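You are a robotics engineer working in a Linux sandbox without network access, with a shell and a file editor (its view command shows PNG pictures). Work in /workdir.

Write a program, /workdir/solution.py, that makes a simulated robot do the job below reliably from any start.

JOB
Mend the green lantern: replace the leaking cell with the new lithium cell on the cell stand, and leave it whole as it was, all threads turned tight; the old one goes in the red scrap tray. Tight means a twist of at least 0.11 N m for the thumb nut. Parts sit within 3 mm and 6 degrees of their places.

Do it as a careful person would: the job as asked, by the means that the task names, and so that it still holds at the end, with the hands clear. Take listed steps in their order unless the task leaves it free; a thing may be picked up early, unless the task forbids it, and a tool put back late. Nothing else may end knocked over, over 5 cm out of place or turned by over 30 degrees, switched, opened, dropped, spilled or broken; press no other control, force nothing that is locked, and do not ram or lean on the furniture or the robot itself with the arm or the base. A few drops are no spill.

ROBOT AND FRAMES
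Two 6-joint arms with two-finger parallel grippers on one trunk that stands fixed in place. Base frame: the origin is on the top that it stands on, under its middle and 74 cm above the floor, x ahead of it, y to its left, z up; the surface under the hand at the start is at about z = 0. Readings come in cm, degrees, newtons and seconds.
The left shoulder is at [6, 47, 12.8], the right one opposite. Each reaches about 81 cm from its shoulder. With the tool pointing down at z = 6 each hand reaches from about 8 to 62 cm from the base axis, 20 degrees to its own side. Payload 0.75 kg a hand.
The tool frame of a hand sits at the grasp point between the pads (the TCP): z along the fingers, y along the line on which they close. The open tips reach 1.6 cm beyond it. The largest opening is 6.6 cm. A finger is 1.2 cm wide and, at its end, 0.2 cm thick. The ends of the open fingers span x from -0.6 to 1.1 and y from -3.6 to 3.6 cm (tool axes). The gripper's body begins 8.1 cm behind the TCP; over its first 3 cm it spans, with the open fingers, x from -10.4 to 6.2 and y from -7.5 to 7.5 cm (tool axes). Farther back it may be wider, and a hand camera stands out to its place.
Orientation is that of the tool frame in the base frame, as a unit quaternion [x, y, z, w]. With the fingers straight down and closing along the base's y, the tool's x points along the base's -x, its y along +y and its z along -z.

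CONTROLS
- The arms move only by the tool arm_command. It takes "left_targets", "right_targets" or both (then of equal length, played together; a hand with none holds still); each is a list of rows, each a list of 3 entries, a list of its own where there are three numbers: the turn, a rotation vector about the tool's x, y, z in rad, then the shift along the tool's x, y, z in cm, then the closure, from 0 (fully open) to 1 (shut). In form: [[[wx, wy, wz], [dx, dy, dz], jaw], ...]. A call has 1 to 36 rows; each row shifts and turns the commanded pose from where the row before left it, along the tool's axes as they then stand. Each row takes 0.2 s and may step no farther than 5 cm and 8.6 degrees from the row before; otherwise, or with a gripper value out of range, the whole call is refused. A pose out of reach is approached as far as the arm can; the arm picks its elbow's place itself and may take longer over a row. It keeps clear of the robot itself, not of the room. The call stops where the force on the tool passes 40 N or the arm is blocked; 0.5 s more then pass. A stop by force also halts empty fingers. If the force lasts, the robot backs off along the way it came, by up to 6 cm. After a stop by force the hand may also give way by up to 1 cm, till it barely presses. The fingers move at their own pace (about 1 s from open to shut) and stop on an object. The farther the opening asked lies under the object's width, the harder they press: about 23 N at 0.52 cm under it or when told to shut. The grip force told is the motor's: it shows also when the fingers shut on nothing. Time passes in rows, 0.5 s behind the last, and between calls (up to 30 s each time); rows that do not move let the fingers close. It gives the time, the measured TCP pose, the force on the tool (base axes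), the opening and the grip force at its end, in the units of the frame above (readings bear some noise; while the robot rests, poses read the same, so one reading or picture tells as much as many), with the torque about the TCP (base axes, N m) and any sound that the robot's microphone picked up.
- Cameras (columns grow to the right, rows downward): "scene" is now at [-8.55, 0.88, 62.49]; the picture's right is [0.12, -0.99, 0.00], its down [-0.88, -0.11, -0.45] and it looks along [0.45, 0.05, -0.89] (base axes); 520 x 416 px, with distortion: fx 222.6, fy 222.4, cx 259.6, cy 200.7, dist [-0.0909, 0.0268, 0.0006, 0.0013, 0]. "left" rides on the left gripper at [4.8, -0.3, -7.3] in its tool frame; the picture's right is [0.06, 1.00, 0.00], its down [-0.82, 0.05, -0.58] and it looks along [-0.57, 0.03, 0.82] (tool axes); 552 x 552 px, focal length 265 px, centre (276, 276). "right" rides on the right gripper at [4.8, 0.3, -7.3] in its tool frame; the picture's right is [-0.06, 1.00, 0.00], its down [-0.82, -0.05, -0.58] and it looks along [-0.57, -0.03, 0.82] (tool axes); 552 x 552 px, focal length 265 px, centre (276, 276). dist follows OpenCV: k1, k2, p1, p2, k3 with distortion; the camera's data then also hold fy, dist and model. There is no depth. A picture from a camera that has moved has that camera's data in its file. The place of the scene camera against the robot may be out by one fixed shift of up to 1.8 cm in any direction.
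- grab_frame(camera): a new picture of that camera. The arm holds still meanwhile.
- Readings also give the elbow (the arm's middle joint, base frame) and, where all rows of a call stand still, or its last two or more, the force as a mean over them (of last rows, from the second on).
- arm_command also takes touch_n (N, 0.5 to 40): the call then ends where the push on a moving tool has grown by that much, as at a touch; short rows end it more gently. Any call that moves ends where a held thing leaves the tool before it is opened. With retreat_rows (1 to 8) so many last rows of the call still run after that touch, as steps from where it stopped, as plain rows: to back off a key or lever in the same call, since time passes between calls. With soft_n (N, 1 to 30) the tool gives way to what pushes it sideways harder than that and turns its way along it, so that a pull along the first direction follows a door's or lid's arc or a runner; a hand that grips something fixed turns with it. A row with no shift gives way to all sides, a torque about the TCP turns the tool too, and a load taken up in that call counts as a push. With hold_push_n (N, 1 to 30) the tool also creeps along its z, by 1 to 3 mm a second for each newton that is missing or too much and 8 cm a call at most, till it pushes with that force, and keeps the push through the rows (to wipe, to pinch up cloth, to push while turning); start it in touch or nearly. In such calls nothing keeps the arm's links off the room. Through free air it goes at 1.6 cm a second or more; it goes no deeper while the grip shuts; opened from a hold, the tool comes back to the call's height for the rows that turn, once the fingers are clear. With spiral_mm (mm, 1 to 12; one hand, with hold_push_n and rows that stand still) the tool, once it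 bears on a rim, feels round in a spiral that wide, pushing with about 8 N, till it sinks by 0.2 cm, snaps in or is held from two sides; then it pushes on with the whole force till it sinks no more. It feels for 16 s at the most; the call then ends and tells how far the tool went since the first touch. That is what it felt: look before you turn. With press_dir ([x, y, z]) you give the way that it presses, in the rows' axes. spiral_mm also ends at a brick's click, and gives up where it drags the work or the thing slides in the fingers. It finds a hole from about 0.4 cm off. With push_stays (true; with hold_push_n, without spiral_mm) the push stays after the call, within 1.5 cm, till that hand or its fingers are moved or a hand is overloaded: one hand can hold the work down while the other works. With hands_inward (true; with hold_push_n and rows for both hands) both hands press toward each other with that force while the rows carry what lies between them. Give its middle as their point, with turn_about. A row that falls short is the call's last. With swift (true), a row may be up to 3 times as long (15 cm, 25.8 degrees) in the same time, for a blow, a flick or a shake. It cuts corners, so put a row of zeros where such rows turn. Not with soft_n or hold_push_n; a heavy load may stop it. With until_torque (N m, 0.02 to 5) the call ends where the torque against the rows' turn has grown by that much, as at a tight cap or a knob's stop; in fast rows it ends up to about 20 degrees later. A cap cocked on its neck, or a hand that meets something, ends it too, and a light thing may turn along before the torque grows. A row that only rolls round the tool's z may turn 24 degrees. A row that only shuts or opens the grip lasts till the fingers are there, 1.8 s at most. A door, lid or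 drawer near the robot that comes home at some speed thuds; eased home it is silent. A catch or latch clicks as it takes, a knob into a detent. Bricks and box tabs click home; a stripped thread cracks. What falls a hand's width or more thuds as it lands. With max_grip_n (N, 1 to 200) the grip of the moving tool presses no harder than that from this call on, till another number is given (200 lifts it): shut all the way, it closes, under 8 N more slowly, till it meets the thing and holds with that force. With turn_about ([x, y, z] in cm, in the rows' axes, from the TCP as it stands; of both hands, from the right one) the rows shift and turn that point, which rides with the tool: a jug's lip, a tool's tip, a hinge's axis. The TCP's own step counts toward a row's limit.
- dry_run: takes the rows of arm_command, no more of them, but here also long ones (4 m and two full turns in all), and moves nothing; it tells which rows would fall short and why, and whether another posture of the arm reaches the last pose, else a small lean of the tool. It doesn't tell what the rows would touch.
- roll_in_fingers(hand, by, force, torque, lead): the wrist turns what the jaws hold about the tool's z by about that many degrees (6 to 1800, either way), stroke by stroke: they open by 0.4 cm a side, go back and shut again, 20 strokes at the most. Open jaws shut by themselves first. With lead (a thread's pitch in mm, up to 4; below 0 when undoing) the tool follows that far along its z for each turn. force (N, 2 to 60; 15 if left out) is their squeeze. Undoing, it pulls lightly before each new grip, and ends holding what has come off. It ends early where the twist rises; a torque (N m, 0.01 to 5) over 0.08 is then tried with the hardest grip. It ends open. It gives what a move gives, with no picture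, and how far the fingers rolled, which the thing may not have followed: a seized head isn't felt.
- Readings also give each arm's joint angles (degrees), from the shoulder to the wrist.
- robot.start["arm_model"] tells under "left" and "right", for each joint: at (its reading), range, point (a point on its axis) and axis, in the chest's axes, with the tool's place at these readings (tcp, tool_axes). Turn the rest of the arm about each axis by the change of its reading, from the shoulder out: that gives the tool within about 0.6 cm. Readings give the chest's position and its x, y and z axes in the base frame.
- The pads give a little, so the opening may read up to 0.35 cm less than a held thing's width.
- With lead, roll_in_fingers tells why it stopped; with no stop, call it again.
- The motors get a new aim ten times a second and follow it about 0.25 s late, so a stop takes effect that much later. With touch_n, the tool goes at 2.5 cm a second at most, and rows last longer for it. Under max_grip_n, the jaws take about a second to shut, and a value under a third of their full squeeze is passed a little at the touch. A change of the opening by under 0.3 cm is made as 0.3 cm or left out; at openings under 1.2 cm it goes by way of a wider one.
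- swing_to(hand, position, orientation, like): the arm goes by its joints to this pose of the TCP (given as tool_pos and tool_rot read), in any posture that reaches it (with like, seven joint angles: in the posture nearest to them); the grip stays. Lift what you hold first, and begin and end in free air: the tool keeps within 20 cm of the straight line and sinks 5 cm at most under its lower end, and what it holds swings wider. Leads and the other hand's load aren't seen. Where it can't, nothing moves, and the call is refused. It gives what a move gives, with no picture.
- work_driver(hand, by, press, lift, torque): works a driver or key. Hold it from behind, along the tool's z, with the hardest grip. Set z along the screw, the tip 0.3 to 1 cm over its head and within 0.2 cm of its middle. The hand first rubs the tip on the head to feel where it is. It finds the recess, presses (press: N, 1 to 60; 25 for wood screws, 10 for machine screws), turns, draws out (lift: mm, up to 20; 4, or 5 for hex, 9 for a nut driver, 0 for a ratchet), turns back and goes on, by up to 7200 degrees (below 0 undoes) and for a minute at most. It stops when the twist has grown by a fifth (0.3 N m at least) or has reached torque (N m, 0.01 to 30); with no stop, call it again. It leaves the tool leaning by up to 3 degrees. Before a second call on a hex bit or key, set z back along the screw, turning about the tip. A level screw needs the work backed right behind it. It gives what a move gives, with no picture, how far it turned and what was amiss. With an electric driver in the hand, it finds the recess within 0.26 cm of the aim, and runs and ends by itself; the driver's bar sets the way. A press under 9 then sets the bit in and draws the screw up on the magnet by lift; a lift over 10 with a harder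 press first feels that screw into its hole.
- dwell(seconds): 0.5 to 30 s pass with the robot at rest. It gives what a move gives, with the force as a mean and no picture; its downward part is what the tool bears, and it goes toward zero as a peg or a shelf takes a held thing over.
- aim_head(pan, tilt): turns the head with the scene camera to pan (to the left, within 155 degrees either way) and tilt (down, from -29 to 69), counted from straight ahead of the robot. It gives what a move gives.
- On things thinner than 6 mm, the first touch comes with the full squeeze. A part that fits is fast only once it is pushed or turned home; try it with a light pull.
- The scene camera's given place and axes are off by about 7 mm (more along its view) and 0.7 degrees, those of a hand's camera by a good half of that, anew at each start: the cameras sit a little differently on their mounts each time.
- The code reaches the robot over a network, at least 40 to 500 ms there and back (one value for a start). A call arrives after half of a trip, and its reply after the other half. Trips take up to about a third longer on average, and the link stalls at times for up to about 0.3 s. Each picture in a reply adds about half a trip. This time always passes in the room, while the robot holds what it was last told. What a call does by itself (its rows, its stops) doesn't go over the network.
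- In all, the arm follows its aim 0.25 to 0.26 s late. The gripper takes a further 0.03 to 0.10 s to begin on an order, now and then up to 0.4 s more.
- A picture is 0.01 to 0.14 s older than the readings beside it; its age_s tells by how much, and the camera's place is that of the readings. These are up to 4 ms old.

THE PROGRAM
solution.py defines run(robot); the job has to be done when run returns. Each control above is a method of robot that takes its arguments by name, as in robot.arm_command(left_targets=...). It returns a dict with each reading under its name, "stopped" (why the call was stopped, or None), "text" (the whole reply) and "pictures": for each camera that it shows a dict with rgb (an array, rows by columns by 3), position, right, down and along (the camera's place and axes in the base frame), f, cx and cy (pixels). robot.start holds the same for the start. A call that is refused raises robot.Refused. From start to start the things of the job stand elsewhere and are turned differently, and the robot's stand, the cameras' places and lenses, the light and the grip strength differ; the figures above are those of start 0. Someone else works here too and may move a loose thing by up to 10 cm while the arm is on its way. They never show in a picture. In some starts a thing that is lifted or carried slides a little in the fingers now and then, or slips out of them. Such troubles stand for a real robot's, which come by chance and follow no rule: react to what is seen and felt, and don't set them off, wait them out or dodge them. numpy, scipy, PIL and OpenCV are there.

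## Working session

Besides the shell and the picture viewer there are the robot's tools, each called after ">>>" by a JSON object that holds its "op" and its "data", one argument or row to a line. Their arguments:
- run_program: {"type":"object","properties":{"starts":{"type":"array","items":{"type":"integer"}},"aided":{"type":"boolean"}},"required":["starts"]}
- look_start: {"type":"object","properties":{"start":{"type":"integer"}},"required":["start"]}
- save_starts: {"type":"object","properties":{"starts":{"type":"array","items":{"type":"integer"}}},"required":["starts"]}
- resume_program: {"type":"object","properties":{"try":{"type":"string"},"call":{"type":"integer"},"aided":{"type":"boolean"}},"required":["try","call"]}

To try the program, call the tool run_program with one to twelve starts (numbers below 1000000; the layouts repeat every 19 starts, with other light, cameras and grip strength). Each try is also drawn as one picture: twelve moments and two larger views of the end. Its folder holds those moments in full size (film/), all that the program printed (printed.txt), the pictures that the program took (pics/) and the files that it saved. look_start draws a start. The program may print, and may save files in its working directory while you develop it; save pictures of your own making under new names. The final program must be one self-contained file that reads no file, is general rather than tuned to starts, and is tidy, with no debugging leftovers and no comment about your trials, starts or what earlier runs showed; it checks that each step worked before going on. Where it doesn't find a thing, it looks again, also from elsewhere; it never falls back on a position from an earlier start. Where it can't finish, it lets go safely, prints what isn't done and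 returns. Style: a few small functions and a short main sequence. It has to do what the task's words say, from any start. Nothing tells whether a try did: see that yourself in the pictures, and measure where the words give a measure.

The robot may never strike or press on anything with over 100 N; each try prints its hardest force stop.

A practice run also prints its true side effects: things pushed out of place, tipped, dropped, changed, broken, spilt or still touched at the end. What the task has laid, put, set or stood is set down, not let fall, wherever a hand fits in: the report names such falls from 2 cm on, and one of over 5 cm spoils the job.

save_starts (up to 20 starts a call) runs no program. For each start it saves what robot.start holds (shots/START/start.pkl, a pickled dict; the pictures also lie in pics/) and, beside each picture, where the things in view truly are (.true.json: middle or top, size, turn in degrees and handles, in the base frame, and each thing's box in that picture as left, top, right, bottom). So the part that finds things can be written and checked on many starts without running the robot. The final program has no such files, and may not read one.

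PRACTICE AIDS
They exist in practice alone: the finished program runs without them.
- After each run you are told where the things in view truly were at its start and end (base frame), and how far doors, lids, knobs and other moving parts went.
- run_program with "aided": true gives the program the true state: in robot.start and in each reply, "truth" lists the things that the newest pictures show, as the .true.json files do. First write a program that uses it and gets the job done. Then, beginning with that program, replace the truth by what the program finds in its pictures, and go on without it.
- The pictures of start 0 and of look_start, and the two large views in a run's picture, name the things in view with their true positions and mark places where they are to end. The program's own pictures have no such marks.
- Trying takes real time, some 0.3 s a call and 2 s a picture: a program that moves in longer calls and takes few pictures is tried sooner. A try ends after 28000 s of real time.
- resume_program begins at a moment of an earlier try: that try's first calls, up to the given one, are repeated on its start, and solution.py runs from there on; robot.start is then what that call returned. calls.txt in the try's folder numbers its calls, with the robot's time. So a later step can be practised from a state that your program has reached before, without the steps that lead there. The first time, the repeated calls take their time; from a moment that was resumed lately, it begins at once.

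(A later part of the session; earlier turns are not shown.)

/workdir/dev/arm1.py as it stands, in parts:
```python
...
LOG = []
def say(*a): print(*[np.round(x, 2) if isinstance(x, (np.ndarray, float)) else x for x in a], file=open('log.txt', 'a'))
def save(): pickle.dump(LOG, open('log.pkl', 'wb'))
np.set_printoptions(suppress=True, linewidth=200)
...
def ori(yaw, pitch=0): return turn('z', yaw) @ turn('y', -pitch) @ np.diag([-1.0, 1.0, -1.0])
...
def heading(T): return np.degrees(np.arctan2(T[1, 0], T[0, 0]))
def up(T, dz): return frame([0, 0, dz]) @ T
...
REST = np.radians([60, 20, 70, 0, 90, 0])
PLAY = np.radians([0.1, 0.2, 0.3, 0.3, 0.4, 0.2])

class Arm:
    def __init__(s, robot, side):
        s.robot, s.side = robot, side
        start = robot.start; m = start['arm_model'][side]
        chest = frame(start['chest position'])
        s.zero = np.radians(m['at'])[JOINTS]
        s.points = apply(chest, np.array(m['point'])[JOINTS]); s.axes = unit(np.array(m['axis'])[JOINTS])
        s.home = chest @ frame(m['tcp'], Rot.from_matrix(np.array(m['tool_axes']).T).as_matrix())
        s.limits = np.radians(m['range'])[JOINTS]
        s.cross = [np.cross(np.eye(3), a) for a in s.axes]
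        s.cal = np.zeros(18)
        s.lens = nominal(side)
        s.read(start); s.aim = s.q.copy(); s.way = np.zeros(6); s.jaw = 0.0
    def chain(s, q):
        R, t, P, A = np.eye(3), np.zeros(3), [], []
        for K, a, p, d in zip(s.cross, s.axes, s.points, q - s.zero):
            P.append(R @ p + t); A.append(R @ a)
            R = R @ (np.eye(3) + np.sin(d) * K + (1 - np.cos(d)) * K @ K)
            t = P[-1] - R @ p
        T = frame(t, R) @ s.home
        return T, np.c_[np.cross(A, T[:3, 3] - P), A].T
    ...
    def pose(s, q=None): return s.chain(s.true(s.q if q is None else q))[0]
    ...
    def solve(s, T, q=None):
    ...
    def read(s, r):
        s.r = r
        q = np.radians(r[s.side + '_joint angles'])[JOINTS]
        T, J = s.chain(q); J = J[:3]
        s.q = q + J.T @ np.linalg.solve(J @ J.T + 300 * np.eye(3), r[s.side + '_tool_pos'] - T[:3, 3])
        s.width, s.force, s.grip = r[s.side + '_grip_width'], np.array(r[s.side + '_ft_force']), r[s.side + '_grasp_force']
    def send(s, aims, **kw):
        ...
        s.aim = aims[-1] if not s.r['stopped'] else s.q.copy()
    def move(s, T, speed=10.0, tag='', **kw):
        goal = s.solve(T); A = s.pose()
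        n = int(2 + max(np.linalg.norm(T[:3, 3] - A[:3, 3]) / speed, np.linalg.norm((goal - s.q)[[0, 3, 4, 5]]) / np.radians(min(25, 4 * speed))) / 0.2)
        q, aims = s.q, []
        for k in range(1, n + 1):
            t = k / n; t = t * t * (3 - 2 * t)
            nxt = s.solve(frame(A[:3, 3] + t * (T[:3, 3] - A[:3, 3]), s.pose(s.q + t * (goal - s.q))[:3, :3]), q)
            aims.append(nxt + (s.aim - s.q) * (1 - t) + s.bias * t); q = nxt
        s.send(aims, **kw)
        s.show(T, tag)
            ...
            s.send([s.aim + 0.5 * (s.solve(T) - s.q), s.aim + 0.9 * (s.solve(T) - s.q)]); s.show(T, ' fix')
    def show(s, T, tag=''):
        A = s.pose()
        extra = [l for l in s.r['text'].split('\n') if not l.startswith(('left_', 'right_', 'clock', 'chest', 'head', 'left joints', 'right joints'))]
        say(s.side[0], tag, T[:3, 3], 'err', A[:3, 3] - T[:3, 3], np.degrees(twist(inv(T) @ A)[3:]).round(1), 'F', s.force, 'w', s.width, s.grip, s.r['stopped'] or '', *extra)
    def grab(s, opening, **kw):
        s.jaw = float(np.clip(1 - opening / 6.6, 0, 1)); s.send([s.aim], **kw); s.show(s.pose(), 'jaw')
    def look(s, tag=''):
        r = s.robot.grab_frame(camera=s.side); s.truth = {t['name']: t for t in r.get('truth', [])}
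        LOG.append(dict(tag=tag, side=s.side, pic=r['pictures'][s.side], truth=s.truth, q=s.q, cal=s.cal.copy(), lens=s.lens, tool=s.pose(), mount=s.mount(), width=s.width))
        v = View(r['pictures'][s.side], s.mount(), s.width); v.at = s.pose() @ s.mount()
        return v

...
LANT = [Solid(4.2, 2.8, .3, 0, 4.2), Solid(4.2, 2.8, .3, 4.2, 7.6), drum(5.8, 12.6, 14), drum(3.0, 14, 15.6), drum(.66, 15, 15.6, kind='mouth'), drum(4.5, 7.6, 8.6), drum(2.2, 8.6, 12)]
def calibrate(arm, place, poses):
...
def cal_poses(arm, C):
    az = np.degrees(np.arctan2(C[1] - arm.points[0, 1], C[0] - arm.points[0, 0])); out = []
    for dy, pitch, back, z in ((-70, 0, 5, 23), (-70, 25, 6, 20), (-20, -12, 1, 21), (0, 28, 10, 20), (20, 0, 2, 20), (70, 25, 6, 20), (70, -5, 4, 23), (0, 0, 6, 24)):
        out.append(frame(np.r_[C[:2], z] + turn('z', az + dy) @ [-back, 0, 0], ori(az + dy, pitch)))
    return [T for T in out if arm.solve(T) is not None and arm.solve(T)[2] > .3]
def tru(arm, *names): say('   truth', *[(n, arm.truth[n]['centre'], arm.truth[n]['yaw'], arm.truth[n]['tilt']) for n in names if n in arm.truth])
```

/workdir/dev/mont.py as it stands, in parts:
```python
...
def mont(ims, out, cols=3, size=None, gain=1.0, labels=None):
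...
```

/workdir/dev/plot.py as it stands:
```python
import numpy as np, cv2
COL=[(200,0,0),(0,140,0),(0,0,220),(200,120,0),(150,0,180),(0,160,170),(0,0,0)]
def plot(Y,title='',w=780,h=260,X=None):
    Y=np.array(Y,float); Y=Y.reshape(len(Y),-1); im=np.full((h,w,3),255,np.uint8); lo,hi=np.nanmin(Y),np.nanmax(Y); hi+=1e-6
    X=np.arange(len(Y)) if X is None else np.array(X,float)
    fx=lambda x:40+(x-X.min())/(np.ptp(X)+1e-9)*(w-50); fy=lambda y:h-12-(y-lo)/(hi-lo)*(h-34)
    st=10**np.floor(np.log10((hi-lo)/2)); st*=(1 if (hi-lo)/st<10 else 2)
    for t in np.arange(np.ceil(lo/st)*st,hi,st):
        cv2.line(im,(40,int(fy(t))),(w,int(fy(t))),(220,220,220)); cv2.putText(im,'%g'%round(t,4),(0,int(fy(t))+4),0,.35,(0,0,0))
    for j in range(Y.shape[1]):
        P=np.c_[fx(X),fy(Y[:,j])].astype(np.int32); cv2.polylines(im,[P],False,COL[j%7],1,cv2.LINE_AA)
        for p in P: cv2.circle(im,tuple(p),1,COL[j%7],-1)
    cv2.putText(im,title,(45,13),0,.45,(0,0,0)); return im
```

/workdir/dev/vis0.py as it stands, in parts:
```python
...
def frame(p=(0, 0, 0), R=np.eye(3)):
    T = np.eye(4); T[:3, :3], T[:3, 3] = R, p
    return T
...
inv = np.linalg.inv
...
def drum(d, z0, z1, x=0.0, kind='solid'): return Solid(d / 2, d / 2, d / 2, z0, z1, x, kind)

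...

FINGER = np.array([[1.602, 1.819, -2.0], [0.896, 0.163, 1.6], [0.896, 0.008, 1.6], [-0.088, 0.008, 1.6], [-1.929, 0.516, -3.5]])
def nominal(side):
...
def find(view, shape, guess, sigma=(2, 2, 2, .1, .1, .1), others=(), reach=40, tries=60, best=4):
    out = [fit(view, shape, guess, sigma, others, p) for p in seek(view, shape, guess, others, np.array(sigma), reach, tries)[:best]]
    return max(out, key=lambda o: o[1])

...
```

View /workdir/pics/a.png

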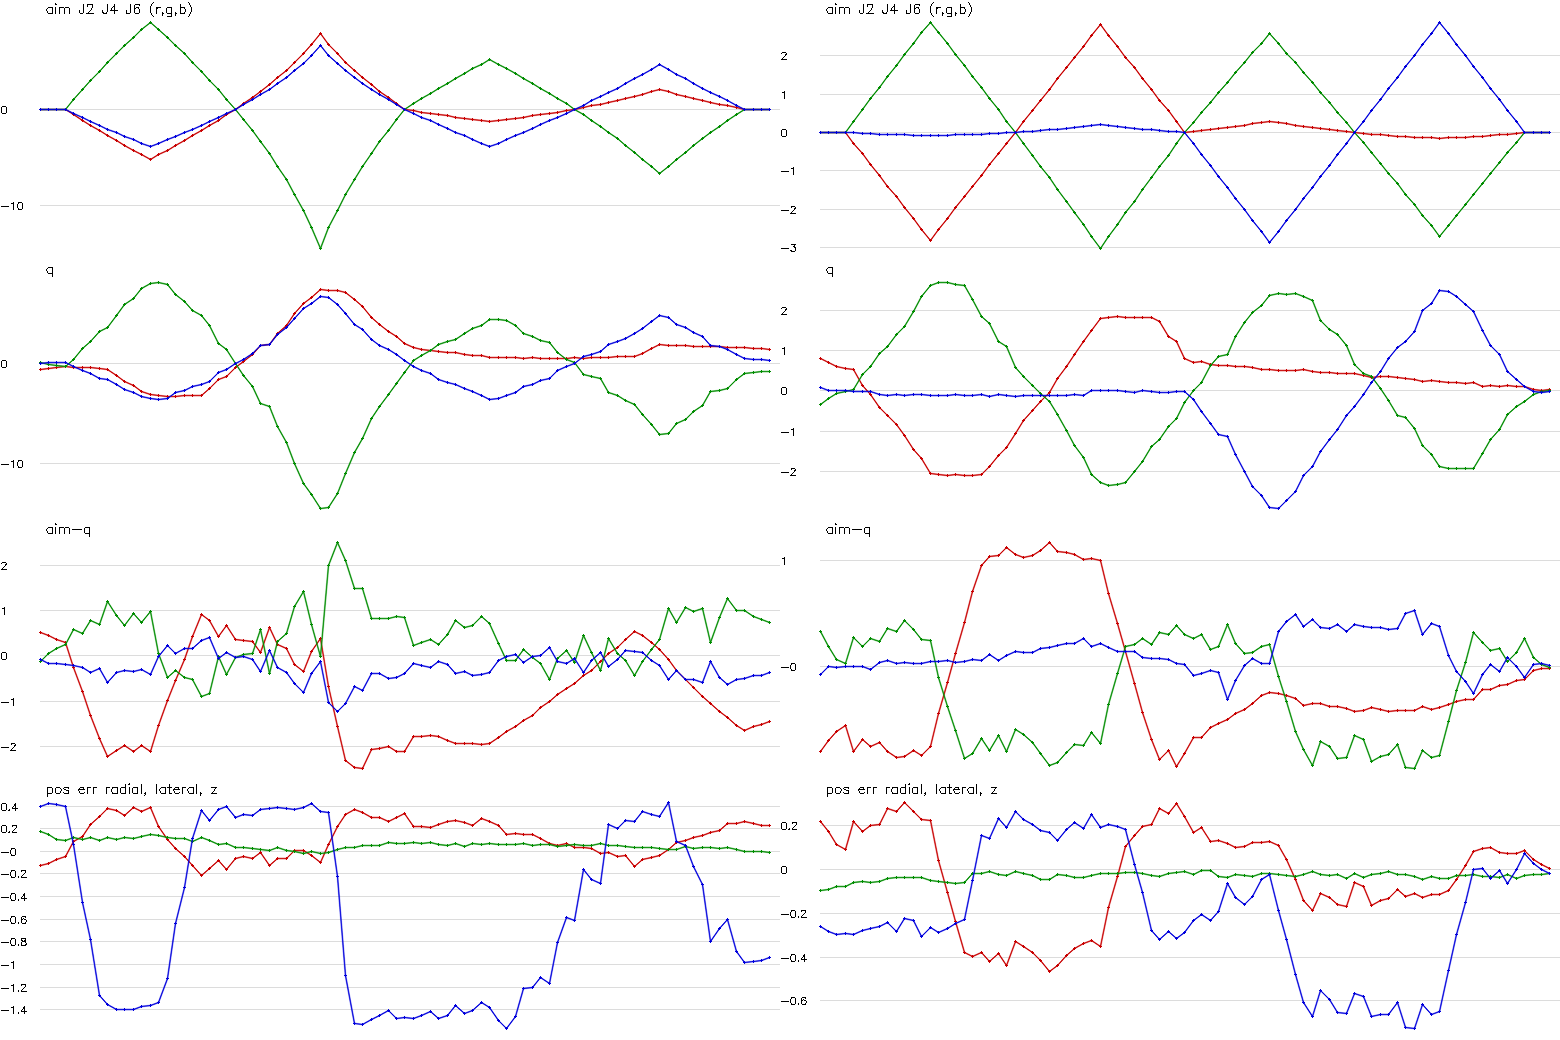

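```bash
cd /workdir; python3 - <<'E'
s=open('dev/arm1.py').read()
a=s.index("    def move(s, T"); b=s.index("    def show(")
s=s[:a]+'''    def slack(s, q, way):
        T, J = s.chain(q)
        lever = np.abs(J[2] - 10 * np.cross(J[3:].T, T[:3, 2])[:, 2])
        return s.mid + SAG * lever + (s.half + PLAY + LOADED * lever) * way
    def move(s, T, speed=10.0, tag='', learn=True, **kw):
        goal = s.solve(T); A = s.pose()
        n = int(1.7 + max(np.linalg.norm(T[:3, 3] - A[:3, 3]) / speed, np.linalg.norm((goal - s.q)[[0, 3, 4, 5]]) / np.radians(min(25, 4 * speed))) / 0.2)
        t = np.linspace(0, 1, n + 1); t = t * t * (3 - 2 * t)
        path = [s.q]
        for f in t[1:]:
            path.append(s.solve(frame(A[:3, 3] + f * (T[:3, 3] - A[:3, 3]), s.pose(s.q + f * (goal - s.q))[:3, :3]), path[-1]))
        way = np.clip(np.diff(path, axis=0) / np.diff(t)[:, None] / np.radians(0.06), -1, 1)
        aims = [q + s.slack(q, w) for q, w in zip(path, np.r_[way[:1], way])]
        s.send(aims + [aims[-1], aims[-1], goal + s.slack(goal, 0)], **kw)
        err = (goal - s.q) * np.abs(way[-1])
        MOVES.append((s.side, goal, path[0], way[-1], aims[-1] - s.q, goal - s.q, learn, speed))
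        if learn:
            s.mid += 0.6 * err; s.half += 0.25 * err * way[-1]
        s.show(T, tag)
    def reach(s, T, speed=10.0, tol=0.05, tag='', **kw):
        for k in range(6):
            s.move(T, speed, tag if k == 0 else ' fix', **kw)
            if np.linalg.norm((T[:3, 3] - s.pose()[:3, 3]) * [1, 1, .5]) < tol: break
'''+s[b:]
s=s.replace("PLAY = np.radians([0.1, 0.2, 0.3, 0.3, 0.4, 0.2])","PLAY = np.radians([0.12, 0.5, 0.45, 0.15, 0.22, 0.15])\nLOADED = np.radians([0, 0.013, 0, 0, 0, 0])\nSAG = np.radians([0, -0.02, 0, 0, 0, 0])\nMOVES = []")
s=s.replace("s.way = np.zeros(6);","s.mid = np.zeros(6); s.half = np.zeros(6); s.mid = -s.slack(s.q, 0);")
s=s.replace("def save(): pickle.dump(LOG, open('log.pkl', 'wb'))","def save(): pickle.dump(LOG, open('log.pkl', 'wb')); pickle.dump(MOVES, open('moves.pkl', 'wb'))")
open('dev/arm1.py','w').write(s)
E
cat > dev/e7.py <<'E'
def run(robot):
    try: main(robot)
    finally: save()
def main(robot):
    L, R = Arm(robot, 'left'), Arm(robot, 'right')
    R.move(frame([28, -30, 28], ori(30)))
    A = L; rng = np.random.default_rng(0)
    for p in ([29.8, 1.1, 22], [22, 20, 21], [15, 28, 12], [25, 3, 24], [18, 8, 12]):
        p = np.array(p, float)
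        A.move(frame([p[0], p[1], 24], ori(-60)), tag='big')
        A.move(frame(p, ori(-60)), tag='big')
        for k in range(6):
            A.reach(frame(p + rng.uniform(-.25, .25, 3), ori(-60)), 3, tol=0.04, tag='small')
        for dz in (2, 0, -2, 0, 1, 0.5, 0):
            A.move(frame(p + [0, 0, dz], ori(-60)), 3, tag='vert')
        A.move(frame([p[0], p[1], 24], ori(-60)), tag='big')
E
cat dev/vis0.py dev/arm1.py dev/e7.py > solution.py
```

```text
(no output)
```

>>> {"op": "run_program", "data": {
  "starts": [0],
  "aided": true
}}

```text
start 0: the program ran to its end; ended at 350 s after 187 calls; force stops 0; side effects: none; picture: runs/009_start0/film.png
truly, at the start (base frame, cm): lantern base middle [29.8, 1.1, 7.6], turned -91.0 degrees; lithium cell middle [32.4, 14.2, 3.3], turned -135.0 degrees; cell cover middle [29.8, 1.1, 5.9], turned -91.0 degrees; reflector disc middle [29.8, 1.1, 8.1], turned -91.0 degrees; diode tower middle [29.8, 1.1, 10.3], turned -91.0 degrees; lantern globe middle [29.8, 1.1, 10.1], turned -91.0 degrees; lantern hood middle [29.8, 1.1, 13.0], turned -91.0 degrees; thumb nut middle [29.8, 1.1, 14.8], turned -91.0 degrees; red scrap tray top [32.5, -25.0, 0.4], turned -90.0 degrees; scrap tray middle [32.5, -25.0, 1.4], turned -90.0 degrees; travel adapter middle [45.0, 12.0, 2.3], turned -82.0 degrees; cell stand middle [32.0, 25.0, 1.0], turned -90.0 degrees; leaflet middle [63.1, -7.1, 13.3], turned -91.0 degrees; light bulb middle [25.0, -48.0, 2.9], turned -8.0 degrees
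truly, at the end (base frame, cm): lantern base middle [29.8, 1.1, 7.6], turned -91.0 degrees; lithium cell middle [32.4, 14.2, 3.3], turned -135.0 degrees; cell cover middle [29.8, 1.1, 5.9], turned -91.0 degrees; reflector disc middle [29.8, 1.1, 8.1], turned -91.0 degrees; lantern globe middle [29.8, 1.1, 10.1], turned -91.0 degrees; lantern hood middle [29.8, 1.1, 13.0], turned -91.0 degrees; thumb nut middle [29.8, 1.1, 14.8], turned -91.0 degrees; red scrap tray top [32.5, -25.0, 0.4], turned -90.0 degrees; scrap tray middle [32.5, -25.0, 1.4], turned -90.0 degrees; light bulb middle [25.0, -48.0, 2.9], turned -8.0 degrees; cell stand middle [32.0, 25.0, 1.0], turned -90.0 degrees; travel adapter middle [45.0, 12.0, 2.3], turned -82.0 degrees
```

```bash
cd /workdir; cat > dev/mv.py <<'E'
import re,sys
out=''
for l in open(sys.argv[1]+'/log.txt'):
    m=re.match(r'l +(\w+) .*?err \[(.*?)\]',l)
    if m:
        e=[float(x)*10 for x in m[2].split()]
        out+=('\n' if m[1] in('big',) and not out.endswith('\n') else '')+(' >' if m[1]=='fix' else ' |'+m[1][0])+'%.1f,%.1f'%((e[0]**2+e[1]**2)**.5,e[2])
print(out)
E
python3 dev/mv.py runs/009_start0
```

```text
 |b0.8,6.0
 |b0.2,-13.9 |s1.6,1.4 >0.8,5.6 >1.3,0.8 >1.1,-1.7 >1.1,-8.4 >1.1,2.2 |s1.7,-1.1 >0.4,2.0 >1.7,-3.0 >0.9,2.7 >0.4,3.1 >0.2,0.4 |s1.1,0.7 >1.4,-3.6 >0.2,-2.5 >0.5,-1.7 >1.0,-0.2 >0.8,1.9 |s0.6,1.3 >0.9,0.4 >0.9,3.0 >0.5,0.8 >0.1,-4.2 >0.6,-2.9 |s1.1,-0.9 >0.7,0.4 >0.2,-1.5 >0.8,-4.1 >1.3,1.7 >0.8,-1.4 |s1.6,2.1 >1.1,3.4 >1.1,0.2 >0.4,0.5 >0.7,0.9 >1.2,1.7 |v0.4,0.8 |v0.6,-0.4 |v0.6,-2.8 |v1.9,-1.7 |v0.4,-0.6 |v0.5,-0.6 |v1.0,0.6
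 |b3.0,8.5
 |b0.8,3.2
 |b1.5,0.5 |s1.5,-0.8 >1.3,-0.3 >0.6,1.5 >0.2,-1.5 >0.2,-1.0 >0.4,-0.3 |s1.1,-0.7 >1.7,-0.5 >0.3,-0.7 >0.3,1.4 >0.2,1.3 >0.9,0.2 |s0.5,-2.1 >1.0,-1.1 >0.1,0.6 |s0.4,0.1 |s1.1,1.0 >1.1,0.4 >2.0,-0.3 >0.5,0.5 >0.6,-0.5 >0.4,-0.3 |s0.5,-0.3 >0.2,-0.0 |v0.4,-0.6 |v0.7,1.0 |v1.2,0.9 |v0.8,-0.8 |v0.8,1.4 |v0.9,-1.4 |v0.6,1.0
 |b0.7,-2.1
 |b0.3,-1.3
 |b0.6,1.4 |s0.3,-0.7 >0.5,1.1 >1.1,-0.2 >0.6,-0.1 >0.9,0.1 >0.2,-0.0 |s0.9,-1.2 >1.7,2.0 >1.0,-0.2 >0.7,-0.0 >0.4,0.5 >0.6,-0.1 |s1.2,-0.3 >1.6,-0.3 >1.2,0.4 >0.7,-0.3 >0.3,-0.1 |s0.2,-0.1 |s0.8,0.6 >1.4,-0.5 >0.7,0.2 >0.3,0.2 |s0.6,0.7 >0.6,-0.0 >0.6,0.0 >0.8,-0.1 >0.2,0.3 |v1.0,0.7 |v0.2,0.1 |v0.4,-1.0 |v1.1,0.2 |v0.8,-0.1 |v0.4,0.1 |v1.0,1.1
 |b0.4,-2.7
 |b2.6,2.1
 |b1.1,0.6 |s0.4,0.5 >0.8,-0.8 >0.6,-3.5 >0.4,-0.4 |s0.8,-0.6 >0.7,1.4 >0.7,1.2 >1.3,-0.6 >1.2,0.1 >1.2,0.1 |s0.9,-1.3 >0.7,-0.5 >0.6,1.0 >0.4,-0.5 >1.0,-0.0 >0.7,-0.0 |s0.5,1.5 >1.2,-0.7 >0.2,0.8 >0.7,0.0 >0.2,0.7 >0.2,0.6 |s2.0,-1.5 >1.0,-1.9 >0.9,2.8 >1.1,-0.3 >1.0,-0.4 >0.6,0.0 |s1.6,0.9 >0.3,-3.0 >0.3,0.3 |v1.8,2.6 |v2.1,0.9 |v2.8,-1.2 |v0.9,-1.8 |v0.2,0.7 |v0.3,-0.6 |v0.5,0.5
 |b0.4,-0.5
 |b1.1,1.8
 |b0.7,-0.6 |s1.1,0.0 >1.3,-0.4 >0.2,-0.0 |s1.2,-0.4 >0.7,0.2 >0.2,0.4 |s0.2,-0.3 |s1.4,-0.2 >1.1,-0.4 >0.2,0.5 |s0.7,0.1 >1.4,0.3 >0.8,-0.1 >1.2,1.1 >1.4,-0.5 >1.1,1.3 |s0.8,-1.0 >0.1,-0.4 |v1.2,-0.1 |v0.5,0.7 |v0.8,0.6 |v0.6,-0.1 |v1.0,-0.5 |v0.4,-0.6 |v1.6,-0.2
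 |b1.7,0.0
```

```bash
cd /workdir; cat > dev/e6.py <<'E'
def run(robot):
    L, R = Arm(robot, 'left'), Arm(robot, 'right')
    R.move(frame([28, -30, 28], ori(30)))
    A = L; rec = []
    def note(tag): rec.append((tag, A.aim.copy(), A.q.copy(), np.array(A.r['left_tool_pos']), np.array(A.r['left_joint angles']), A.force, A.r['clock']))
    A.move(frame([28, 6, 23], ori(-60)))
    e = np.radians(np.eye(6))
    for j, st in ((0, .03), (2, .06)):
        for mode in (0, 1):
            A.send([A.aim + e[j] * 1.0]); q0 = A.aim.copy()
            for k in range(25):
                g = q0 + e[j] * st * k
                A.send([g] if mode == 0 else [g + e[1] * .4, g]); note((j, mode))
    pickle.dump(rec, open('rec.pkl', 'wb'))
E
cat dev/vis0.py dev/arm1.py dev/e6.py > solution.py
```

```text
(no output)
```

>>> {"op": "run_program", "data": {
  "starts": [0],
  "aided": true
}}

```text
start 0: the program ran to its end; ended at 101 s after 106 calls; force stops 0; side effects: none; picture: runs/010_start0/film.png
truly, at the start (base frame, cm): lantern base middle [29.8, 1.1, 7.6], turned -91.0 degrees; lithium cell middle [32.4, 14.2, 3.3], turned -135.0 degrees; cell cover middle [29.8, 1.1, 5.9], turned -91.0 degrees; reflector disc middle [29.8, 1.1, 8.1], turned -91.0 degrees; diode tower middle [29.8, 1.1, 10.3], turned -91.0 degrees; lantern globe middle [29.8, 1.1, 10.1], turned -91.0 degrees; lantern hood middle [29.8, 1.1, 13.0], turned -91.0 degrees; thumb nut middle [29.8, 1.1, 14.8], turned -91.0 degrees; red scrap tray top [32.5, -25.0, 0.4], turned -90.0 degrees; scrap tray middle [32.5, -25.0, 1.4], turned -90.0 degrees; travel adapter middle [45.0, 12.0, 2.3], turned -82.0 degrees; cell stand middle [32.0, 25.0, 1.0], turned -90.0 degrees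; leaflet middle [63.1, -7.1, 13.3], turned -91.0 degrees; light bulb middle [25.0, -48.0, 2.9], turned -8.0 degrees
truly, at the end (base frame, cm): lantern base middle [29.8, 1.1, 7.6], turned -91.0 degrees; lithium cell middle [32.4, 14.2, 3.3], turned -135.0 degrees; cell cover middle [29.8, 1.1, 5.9], turned -91.0 degrees; reflector disc middle [29.8, 1.1, 8.1], turned -91.0 degrees; lantern globe middle [29.8, 1.1, 10.1], turned -91.0 degrees; lantern hood middle [29.8, 1.1, 13.0], turned -91.0 degrees; thumb nut middle [29.8, 1.1, 14.8], turned -91.0 degrees; red scrap tray top [32.5, -25.0, 0.4], turned -90.0 degrees; travel adapter middle [45.0, 12.0, 2.3], turned -82.0 degrees; scrap tray middle [32.5, -25.0, 1.4], turned -90.0 degrees; cell stand middle [32.0, 25.0, 1.0], turned -90.0 degrees; light bulb middle [25.0, -48.0, 2.9], turned -8.0 degrees; leaflet middle [63.1, -7.1, 13.3], turned -91.0 degrees
```

```bash
cd /workdir; python3 - <<'E'
import sys,pickle,glob; sys.path.insert(0,'dev')
from plot import *; from mont import mont
rec=pickle.load(open(sorted(glob.glob('runs/*/rec.pkl'))[-1],'rb')); ims=[]
for b in range(4):
    R=rec[25*b:25*b+25]; j=R[0][0][0]
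    ims.append(plot([np.r_[np.degrees(r[1]-R[0][1])[j],np.degrees(r[2]-R[0][2])[[j,1,4]]] for r in R],'joint,mode %s: aim, q, J2, J6'%(R[0][0],),520,300))
mont(ims,'pics/a.png',2)
E
```

```text
(no output)
```

View /workdir/pics/a.png

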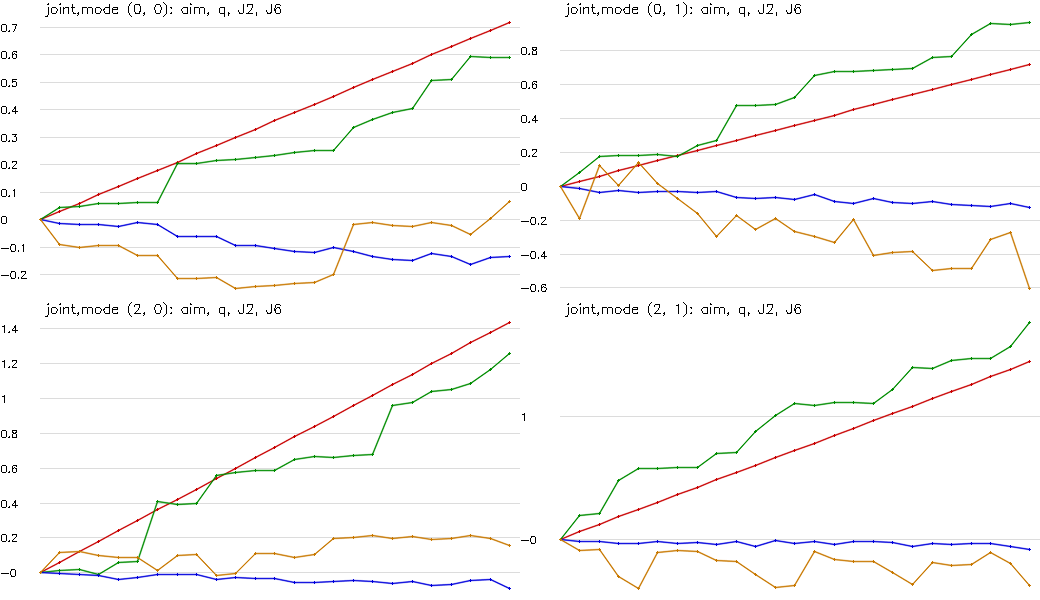

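```bash
cd /workdir; python3 - <<'E'
s=open('dev/arm1.py').read()
s=s.replace("tol=0.05","tol=0.08").replace("s.mid += 0.6 * err; s.half += 0.25 * err * way[-1]","s.mid += 0.4 * err; s.half += 0.1 * err * way[-1]")
s=s.replace("    def show(","""    def spin(s, deg, rise=0.0, step=20, **kw):
        n = int(abs(deg) / step) + 1
        row = [[0, 0, np.radians(deg) / n], [0, 0, -rise / n], s.jaw]
        T = s.chain(s.aim)[0]
        s.read(s.robot.arm_command(**{s.side + '_targets': [row] * n}, **kw))
        q = s.aim + np.eye(6)[5] * np.radians(deg) * np.sign(s.axes[5] @ s.home[:3, 2])
        s.aim = q + np.linalg.solve(s.chain(q)[1], np.r_[-rise * T[:3, 2], 0, 0, 0])
        if s.r['stopped']: s.aim[5] = s.q[5]
        s.show(s.pose(), 'spin %d q7 %.1f tz %s' % (deg, np.degrees(s.q[5]), s.r[s.side + '_ft_torque'][2]))
    def show(""")
open('dev/arm1.py','w').write(s)
s=open('dev/vis0.py').read()
s=s.replace("[-1.929, 0.516, -3.5]])","[-1.929, 0.516, -3.5]]) - [0, 0, 0.13]")
open('dev/vis0.py','w').write(s)
E
cat > dev/e8.py <<'E'
def run(robot):
    try: main(robot)
    finally: save()
def main(robot):
    L, R = Arm(robot, 'left'), Arm(robot, 'right')
    t = [t for t in robot.start['truth'] if t['name'] == 'lantern base'][0]
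    R.move(frame([28, -30, 28], ori(30)))
    A = L
    A.move(frame([20, 22, 26], ori(-60, -15)))
    W = calibrate(A, [t['centre'][0], t['centre'][1], t['yaw']], cal_poses(A, t['centre']))
    az = np.degrees(np.arctan2(W[1, 3] - 47, W[0, 3] - 6))
    A.move(frame(W[:3, 3] + [0, 0, 20], ori(az - 150)))
    NUT = [drum(3.0, 0, 1.6), drum(.66, 1, 1.6, kind='mouth')]
    BODY = [LANT[i] for i in (0, 1, 2, 5, 6)]
    N = up(W, 14)
    for k in range(7):
        v = A.look('pre'); pose, ql, D = find(v, BODY, inv(v.at) @ W, (.5, .5, .2, .01, .01, .2), [(NUT, inv(v.at) @ N)], reach=10, tries=30, best=2); W = v.at @ pose
        pose, q2, D = find(v, NUT, inv(v.at) @ N, (.3, .3, .3, .01, .01, .01), reach=10, tries=10, best=2); N = v.at @ pose
        say('W', ql, W[:3, 3], W[:3, 2], heading(W), 'N', q2, N[:3, 3] - W[:3, 3]); tru(A, 'lantern base', 'thumb nut')
        G = frame(N[:3, 3] + [0, 0, 2.15], ori(az - 150))
        if k == 0: A.reach(up(G, 2)); A.grab(4.5)
        A.reach(G, 3)
        A.grab(0, max_grip_n=20)
        if k == 0:
            for j in range(4):
                A.spin(-10, step=5); A.look(); tru(A, 'lantern base', 'thumb nut')
            A.spin(-260, 0.1)
        else: A.spin(-300, 0.15)
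        A.look(); tru(A, 'lantern base', 'thumb nut')
        A.grab(4.5); A.spin(300)
E
cat dev/vis0.py dev/arm1.py dev/e8.py > solution.py
```

```text
(no output)
```

>>> {"op": "run_program", "data": {
  "starts": [0],
  "aided": true
}}

```text
start 0: the program ran to its end; ended at 163 s after 90 calls; force stops 0; side effects: none; picture: runs/011_start0/film.png
truly, at the start (base frame, cm): lantern base middle [29.8, 1.1, 7.6], turned -91.0 degrees; lithium cell middle [32.4, 14.2, 3.3], turned -135.0 degrees; cell cover middle [29.8, 1.1, 5.9], turned -91.0 degrees; reflector disc middle [29.8, 1.1, 8.1], turned -91.0 degrees; diode tower middle [29.8, 1.1, 10.3], turned -91.0 degrees; lantern globe middle [29.8, 1.1, 10.1], turned -91.0 degrees; lantern hood middle [29.8, 1.1, 13.0], turned -91.0 degrees; thumb nut middle [29.8, 1.1, 14.8], turned -91.0 degrees; red scrap tray top [32.5, -25.0, 0.4], turned -90.0 degrees; scrap tray middle [32.5, -25.0, 1.4], turned -90.0 degrees; travel adapter middle [45.0, 12.0, 2.3], turned -82.0 degrees; cell stand middle [32.0, 25.0, 1.0], turned -90.0 degrees; leaflet middle [63.1, -7.1, 13.3], turned -91.0 degrees; light bulb middle [25.0, -48.0, 2.9], turned -8.0 degrees
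truly, at the end (base frame, cm): lantern base middle [30.0, 1.3, 7.6], turned -58.0 degrees; lithium cell middle [32.4, 14.2, 3.3], turned -135.0 degrees; cell cover middle [30.0, 1.4, 5.9], turned -58.0 degrees; reflector disc middle [30.0, 1.4, 8.1], turned -58.0 degrees; lantern globe middle [30.0, 1.4, 10.1], turned -58.0 degrees; lantern hood middle [30.1, 1.3, 13.0], turned -57.0 degrees; thumb nut middle [30.0, 1.3, 15.2], turned -167.0 degrees; red scrap tray top [32.5, -25.0, 0.4], turned -90.0 degrees; travel adapter middle [45.0, 12.0, 2.3], turned -82.0 degrees; scrap tray middle [32.5, -25.0, 1.4], turned -90.0 degrees; cell stand middle [32.0, 25.0, 1.0], turned -90.0 degrees; light bulb middle [25.0, -48.0, 2.9], turned -8.0 degrees; leaflet middle [63.1, -7.1, 13.3], turned -91.0 degrees
```

```bash
cd /workdir; cut -c1-200 runs/011_start0/log.txt | grep -v "^l  \[" | grep -v "^cal\|fix" | sed 's/\[[^]]*\] err \[0. 0. 0.\] \[[^]]*\]//; s/lantern //g' | tail -n +6
```

```text
W 0.93 [30.41  1.25  0.08] [ 0. -0.  1.] -91.14 N 0.85 [ 0.01 -0.05 14.04]
   truth ('base', [29.8, 1.1, 7.6], -91.0, 0) ('thumb nut', [29.8, 1.1, 14.8], -91.0, 0)
l jaw  F [ 1.2  0.6 -0.1] w 4.51 0.0 
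l jaw  F [-1.9  3.7  0. ] w 2.8 17.9 
l spin -10 q7 -139.3 tz -0.04  F [ 0.  -0.5  0.3] w 2.73 16.1 
   truth ('base', [29.6, 1.2, 7.6], -87.0, 0) ('thumb nut', [29.6, 1.1, 14.8], -87.0, 0)
l spin -10 q7 -129.4 tz -0.09  F [ 0.7 -3.7  5.4] w 2.69 16.6 
   truth ('base', [29.5, 1.0, 7.6], -84.0, 1) ('thumb nut', [29.6, 1.0, 14.8], -78.0, 1)
l spin -10 q7 -119.2 tz -0.05  F [-0.1  1.8 -0.2] w 2.69 16.0 
   truth ('base', [29.7, 1.1, 7.6], -77.0, 0) ('thumb nut', [29.7, 1.1, 14.8], -68.0, 0)
l spin -10 q7 -109.3 tz -0.06  F [-1.5  3.1  0. ] w 2.69 16.3 
   truth ('base', [29.6, 1.2, 7.6], -68.0, 0) ('thumb nut', [29.6, 1.1, 14.8], -58.0, 0)
l spin -260 q7 150.5 tz 0.0  F [ 0.  -0.8 -0.5] w 2.69 16.2 
   truth ('base', [29.7, 1.0, 7.6], -40.0, 1) ('thumb nut', [29.7, 1.1, 14.9], -159.0, 0)
l jaw  F [ 1.5 -3.1  0.1] w 4.51 0.1 
l spin 300 q7 -148.1 tz 0.03  F [ 0.2  1.2 -0.5] w 4.51 0.1 
W 0.4 [29.75  1.16 -0.07] [ 0.04 -0.01  1.  ] -92.45 N 0.86 [ 0.63 -0.16 14.21]
   truth ('base', [29.7, 0.9, 7.6], -40.0, 0) ('thumb nut', [29.7, 0.9, 14.9], -159.0, 0)
l jaw  F [-3.   3.9  1. ] w 2.83 17.8 
l spin -300 q7 150.7 tz -0.04  F [ 0.5  0.3 -0.3] w 2.83 17.1 
   truth ('base', [29.7, 1.0, 7.6], -35.0, 0) ('thumb nut', [29.7, 1.0, 15.0], 143.0, 0)
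l jaw  F [ 0.5 -0.8 -0.1] w 4.51 0.0 
l spin 300 q7 -148.0 tz 0.01  F [ 1.8 -4.3  1.9] w 4.51 0.1 
W 0.45 [29.2   1.27 -0.37] [ 0.07 -0.01  1.  ] -77.9 N 0.84 [ 1.19 -0.24 14.6 ]
   truth ('base', [29.7, 1.0, 7.6], -35.0, 0) ('thumb nut', [29.7, 1.0, 14.9], 143.0, 0)
l jaw  F [ 1.5 -2.6 -0.2] w 2.83 16.9 
l spin -300 q7 150.7 tz 0.02  F [ 2.1 -3.3 -0.2] w 2.76 17.9 
   truth ('base', [29.7, 1.1, 7.7], 39.0, 0) ('thumb nut', [29.6, 1.1, 15.1], 74.0, 0)
l jaw  F [-2.9  5.5 -3.1] w 4.44 0.1 
l spin 300 q7 -148.0 tz -0.01  F [ 1.8 -3.4  1.8] w 4.44 0.1 
W 0.48 [29.52  1.38 -0.13] [ 0.05 -0.01  1.  ] -70.27 N 0.78 [ 0.87 -0.23 14.43]
   truth ('base', [29.7, 1.1, 7.6], 39.0, 0) ('thumb nut', [29.7, 1.1, 15.0], 74.0, 0)
l jaw  F [ 1.6 -4.6  4. ] w 2.76 17.3 
l spin -300 q7 150.9 tz -0.02  F [ 1.4 -2.4 -5. ] w 2.73 16.7 
   truth ('base', [29.8, 1.0, 7.7], -101.0, 1) ('thumb nut', [29.8, 1.1, 15.1], 17.0, 1)
l jaw  F [-1.5  3.1 -2.7] w 4.51 0.1 
l spin 300 q7 -147.9 tz -0.03  F [ 1.4 -2.2  0.6] w 4.51 0.0 
W 0.54 [29.67  1.04  0.05] [ 0.06 -0.01  1.  ] -67.72 N 0.87 [ 0.74 -0.02 14.26]
   truth ('base', [29.7, 1.0, 7.6], -101.0, 0) ('thumb nut', [29.7, 1.0, 15.0], 16.0, 0)
l jaw  F [ 3.3 -4.9  0.4] w 2.9 17.4 
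l spin -300 q7 150.9 tz -0.02  F [-3.9  6.7 -3. ] w 2.9 17.8 
   truth ('base', [29.7, 1.2, 7.8], 156.0, 0) ('thumb nut', [29.8, 1.2, 15.2], -44.0, 0)
l jaw  F [-1.9  4.1 -2.2] w 4.51 0.1 
l spin 300 q7 -147.8 tz 0.01  F [0.3 0.7 0.1] w 4.51 0.0 
W 0.48 [29.6   1.33 -0.06] [ 0.05 -0.    1.  ] -67.2 N 0.85 [ 0.8  -0.1  14.38]
   truth ('base', [29.7, 1.2, 7.6], 156.0, 0) ('thumb nut', [29.7, 1.2, 15.0], -44.0, 0)
l jaw  F [-0.4  0.9 -0.4] w 2.8 18.2 
l spin -300 q7 150.4 tz -0.02  F [-1.7  0.7  0.5] w 2.73 16.7 
   truth ('base', [29.7, 1.3, 7.7], -148.0, 1) ('thumb nut', [29.7, 1.4, 15.2], -109.0, 1)
l jaw  F [ 1.5 -4.   0.5] w 4.51 0.0 
l spin 300 q7 -148.4 tz 0.02  F [ 1.3 -3.1  2.1] w 4.51 0.0 
W 0.41 [29.62  0.96  0.08] [0.05 0.01 1.  ] -71.29 N 0.86 [ 0.79  0.27 14.3 ]
   truth ('base', [29.7, 1.2, 7.6], -148.0, 0) ('thumb nut', [29.7, 1.2, 15.1], -109.0, 0)
l jaw  F [-2.5  4.7 -0.4] w 2.8 17.9 
l spin -300 q7 150.6 tz -0.02  F [-1.1  2.9 -4.1] w 2.76 17.5 
   truth ('base', [30.0, 1.3, 7.6], -58.0, 0) ('thumb nut', [30.0, 1.3, 15.2], -167.0, 0)
l jaw  F [-2.   5.  -2.1] w 4.44 0.1 
l spin 300 q7 -147.8 tz 0.01  F [-0.5  0.6 -0.9] w 4.44 0.1 
```

```bash
cd /workdir; cat > dev/e6.py <<'E'
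def run(robot):
    L, R = Arm(robot, 'left'), Arm(robot, 'right')
    R.move(frame([28, -35, 28], ori(30)))
    A = L; rec = []; rng = np.random.default_rng(0)
    for p in ([28, 4, 22], [22, 20, 22], [14, 28, 22], [18, 10, 12]):
        A.move(frame([p[0], p[1], 24], ori(-60))); A.move(frame(p, ori(-60))); q0 = A.aim.copy()
        for k in range(16):
            g = q0 + np.radians(rng.choice([-1, 1], 6) * [1, 2.5, 2, 1.5, 1.5, 1.5])
            A.send([(A.aim + g) / 2, g, g, g, g])
            J = A.chain(A.q)[1] * np.array([.01] * 3 + [1] * 3)[:, None]
            rec.append((A.q.copy(), A.aim - A.q, J.T @ np.r_[A.force, A.r['left_ft_torque']], J[2]))
        A.move(frame([p[0], p[1], 24], ori(-60)))
    pickle.dump(rec, open('rec.pkl', 'wb'))
E
cat dev/vis0.py dev/arm1.py dev/e6.py > solution.py
```

```text
(no output)
```

>>> {"op": "run_program", "data": {
  "starts": [2],
  "aided": true
}}

```text
start 2: the program ran to its end; ended at 152 s after 77 calls; force stops 0; side effects: none; picture: runs/012_start2/film.png
truly, at the start (base frame, cm): lantern base middle [32.6, 1.9, 7.6], turned -78.0 degrees; lithium cell middle [28.1, 12.1, 3.3], turned -43.0 degrees; cell cover middle [32.6, 1.9, 5.9], turned -78.0 degrees; reflector disc middle [32.6, 1.9, 8.1], turned -78.0 degrees; diode tower middle [32.6, 1.9, 10.3], turned -78.0 degrees; lantern globe middle [32.6, 1.9, 10.1], turned -78.0 degrees; lantern hood middle [32.6, 1.9, 13.0], turned -78.0 degrees; thumb nut middle [32.6, 1.9, 14.8], turned -78.0 degrees; red scrap tray top [32.5, -25.0, 0.4], turned -90.0 degrees; scrap tray middle [32.5, -25.0, 1.4], turned -90.0 degrees; travel adapter middle [45.0, 12.0, 2.3], turned -82.0 degrees; cell stand middle [32.0, 25.0, 1.0],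 turned -90.0 degrees; leaflet middle [60.2, -3.1, 13.3], turned -89.0 degrees; light bulb middle [25.0, -48.0, 2.9], turned -8.0 degrees
truly, at the end (base frame, cm): lantern base middle [32.6, 1.9, 7.6], turned -78.0 degrees; lithium cell middle [28.1, 12.1, 3.3], turned -43.0 degrees; cell cover middle [32.6, 1.9, 5.9], turned -78.0 degrees; reflector disc middle [32.6, 1.9, 8.1], turned -78.0 degrees; lantern globe middle [32.6, 1.9, 10.1], turned -78.0 degrees; lantern hood middle [32.6, 1.9, 13.0], turned -78.0 degrees; thumb nut middle [32.6, 1.9, 14.8], turned -78.0 degrees; red scrap tray top [32.5, -25.0, 0.4], turned -90.0 degrees; light bulb middle [25.0, -48.0, 2.9], turned -8.0 degrees; scrap tray middle [32.5, -25.0, 1.4], turned -90.0 degrees; cell stand middle [32.0, 25.0, 1.0], turned -90.0 degrees; travel adapter middle [45.0, 12.0, 2.3], turned -82.0 degrees
```

```bash
cd /workdir; python3 - <<'E'
import sys,pickle,glob,numpy as np
np.set_printoptions(suppress=True,precision=2,linewidth=200)
rec=pickle.load(open(sorted(glob.glob('runs/*/rec.pkl'))[-1],'rb'))
for b in range(4):
    R=rec[16*b:16*b+16]; d=np.array([r[1] for r in R]); t=np.array([r[2] for r in R])
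    print('lever',R[0][3],'\n k',np.array([np.polyfit(d[:,j],t[:,j],1)[0] for j in range(6)]),'corr',np.array([np.corrcoef(d[:,j],t[:,j])[0,1] for j in range(6)]))
    hi=np.array([np.degrees(d[t[:,j]<np.mean(t[:,j]),j]).mean() for j in range(6)]); lo=np.array([np.degrees(d[t[:,j]>np.mean(t[:,j]),j]).mean() for j in range(6)])
    print(' half',(hi-lo)/2,'mid',(hi+lo)/2,'tau sd',t.std(0),'tau mean',t.mean(0))
E
```

```text
lever [-0.   -0.49 -0.29 -0.01  0.01 -0.  ] 
 k [-50.   -37.69   0.35 -10.77 -29.37  -1.02] corr [-0.57 -0.65  0.   -0.27 -0.29 -0.44]
 half [ 0.1   0.35 -0.05  0.01  0.08  0.1 ] mid [-0.   -0.5   0.24  0.06 -0.18  0.07] tau sd [0.25 0.85 1.22 0.1  0.8  0.01] tau mean [ 0.03  0.14  0.14  0.01  0.06 -0.  ]
lever [-0.   -0.32 -0.32  0.   -0.02  0.  ] 
 k [  1.91 -16.72 -68.48  -8.83 -15.57  -1.15] corr [ 0.02 -0.55 -0.58 -0.15 -0.08 -0.18]
 half [ 0.03  0.39  0.24  0.03 -0.02  0.02] mid [ 0.09 -0.   -0.33 -0.01  0.22  0.04] tau sd [0.17 0.41 0.81 0.11 0.46 0.02] tau mean [-0.01  0.28  0.11 -0.01 -0.1   0.  ]
lever [-0.   -0.2  -0.31  0.   -0.01 -0.  ] 
 k [  -0.6    -8.33 -110.21  -17.6    -7.47   -3.02] corr [-0.02 -0.39 -0.87 -0.24 -0.07 -0.55]
 half [0.02 0.06 0.35 0.   0.   0.15] mid [-0.27  0.63 -0.51  0.12  0.29 -0.21] tau sd [0.15 0.24 0.94 0.14 0.46 0.03] tau mean [ 0.03  0.11  0.1   0.03 -0.03 -0.  ]
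lever [-0.   -0.39 -0.29  0.   -0.   -0.  ] 
 k [-24.19 -28.81 -71.67  -6.86   7.78   0.  ] corr [-0.45 -0.62 -0.73 -0.18  0.06  0.  ]
 half [ 0.1   0.42  0.49  0.02 -0.04 -0.01] mid [ 0.01 -0.04 -0.03  0.17 -0.01 -0.09] tau sd [0.17 0.67 0.99 0.1  0.51 0.02] tau mean [-0.13  0.07 -0.03 -0.08 -0.04 -0.01]
```

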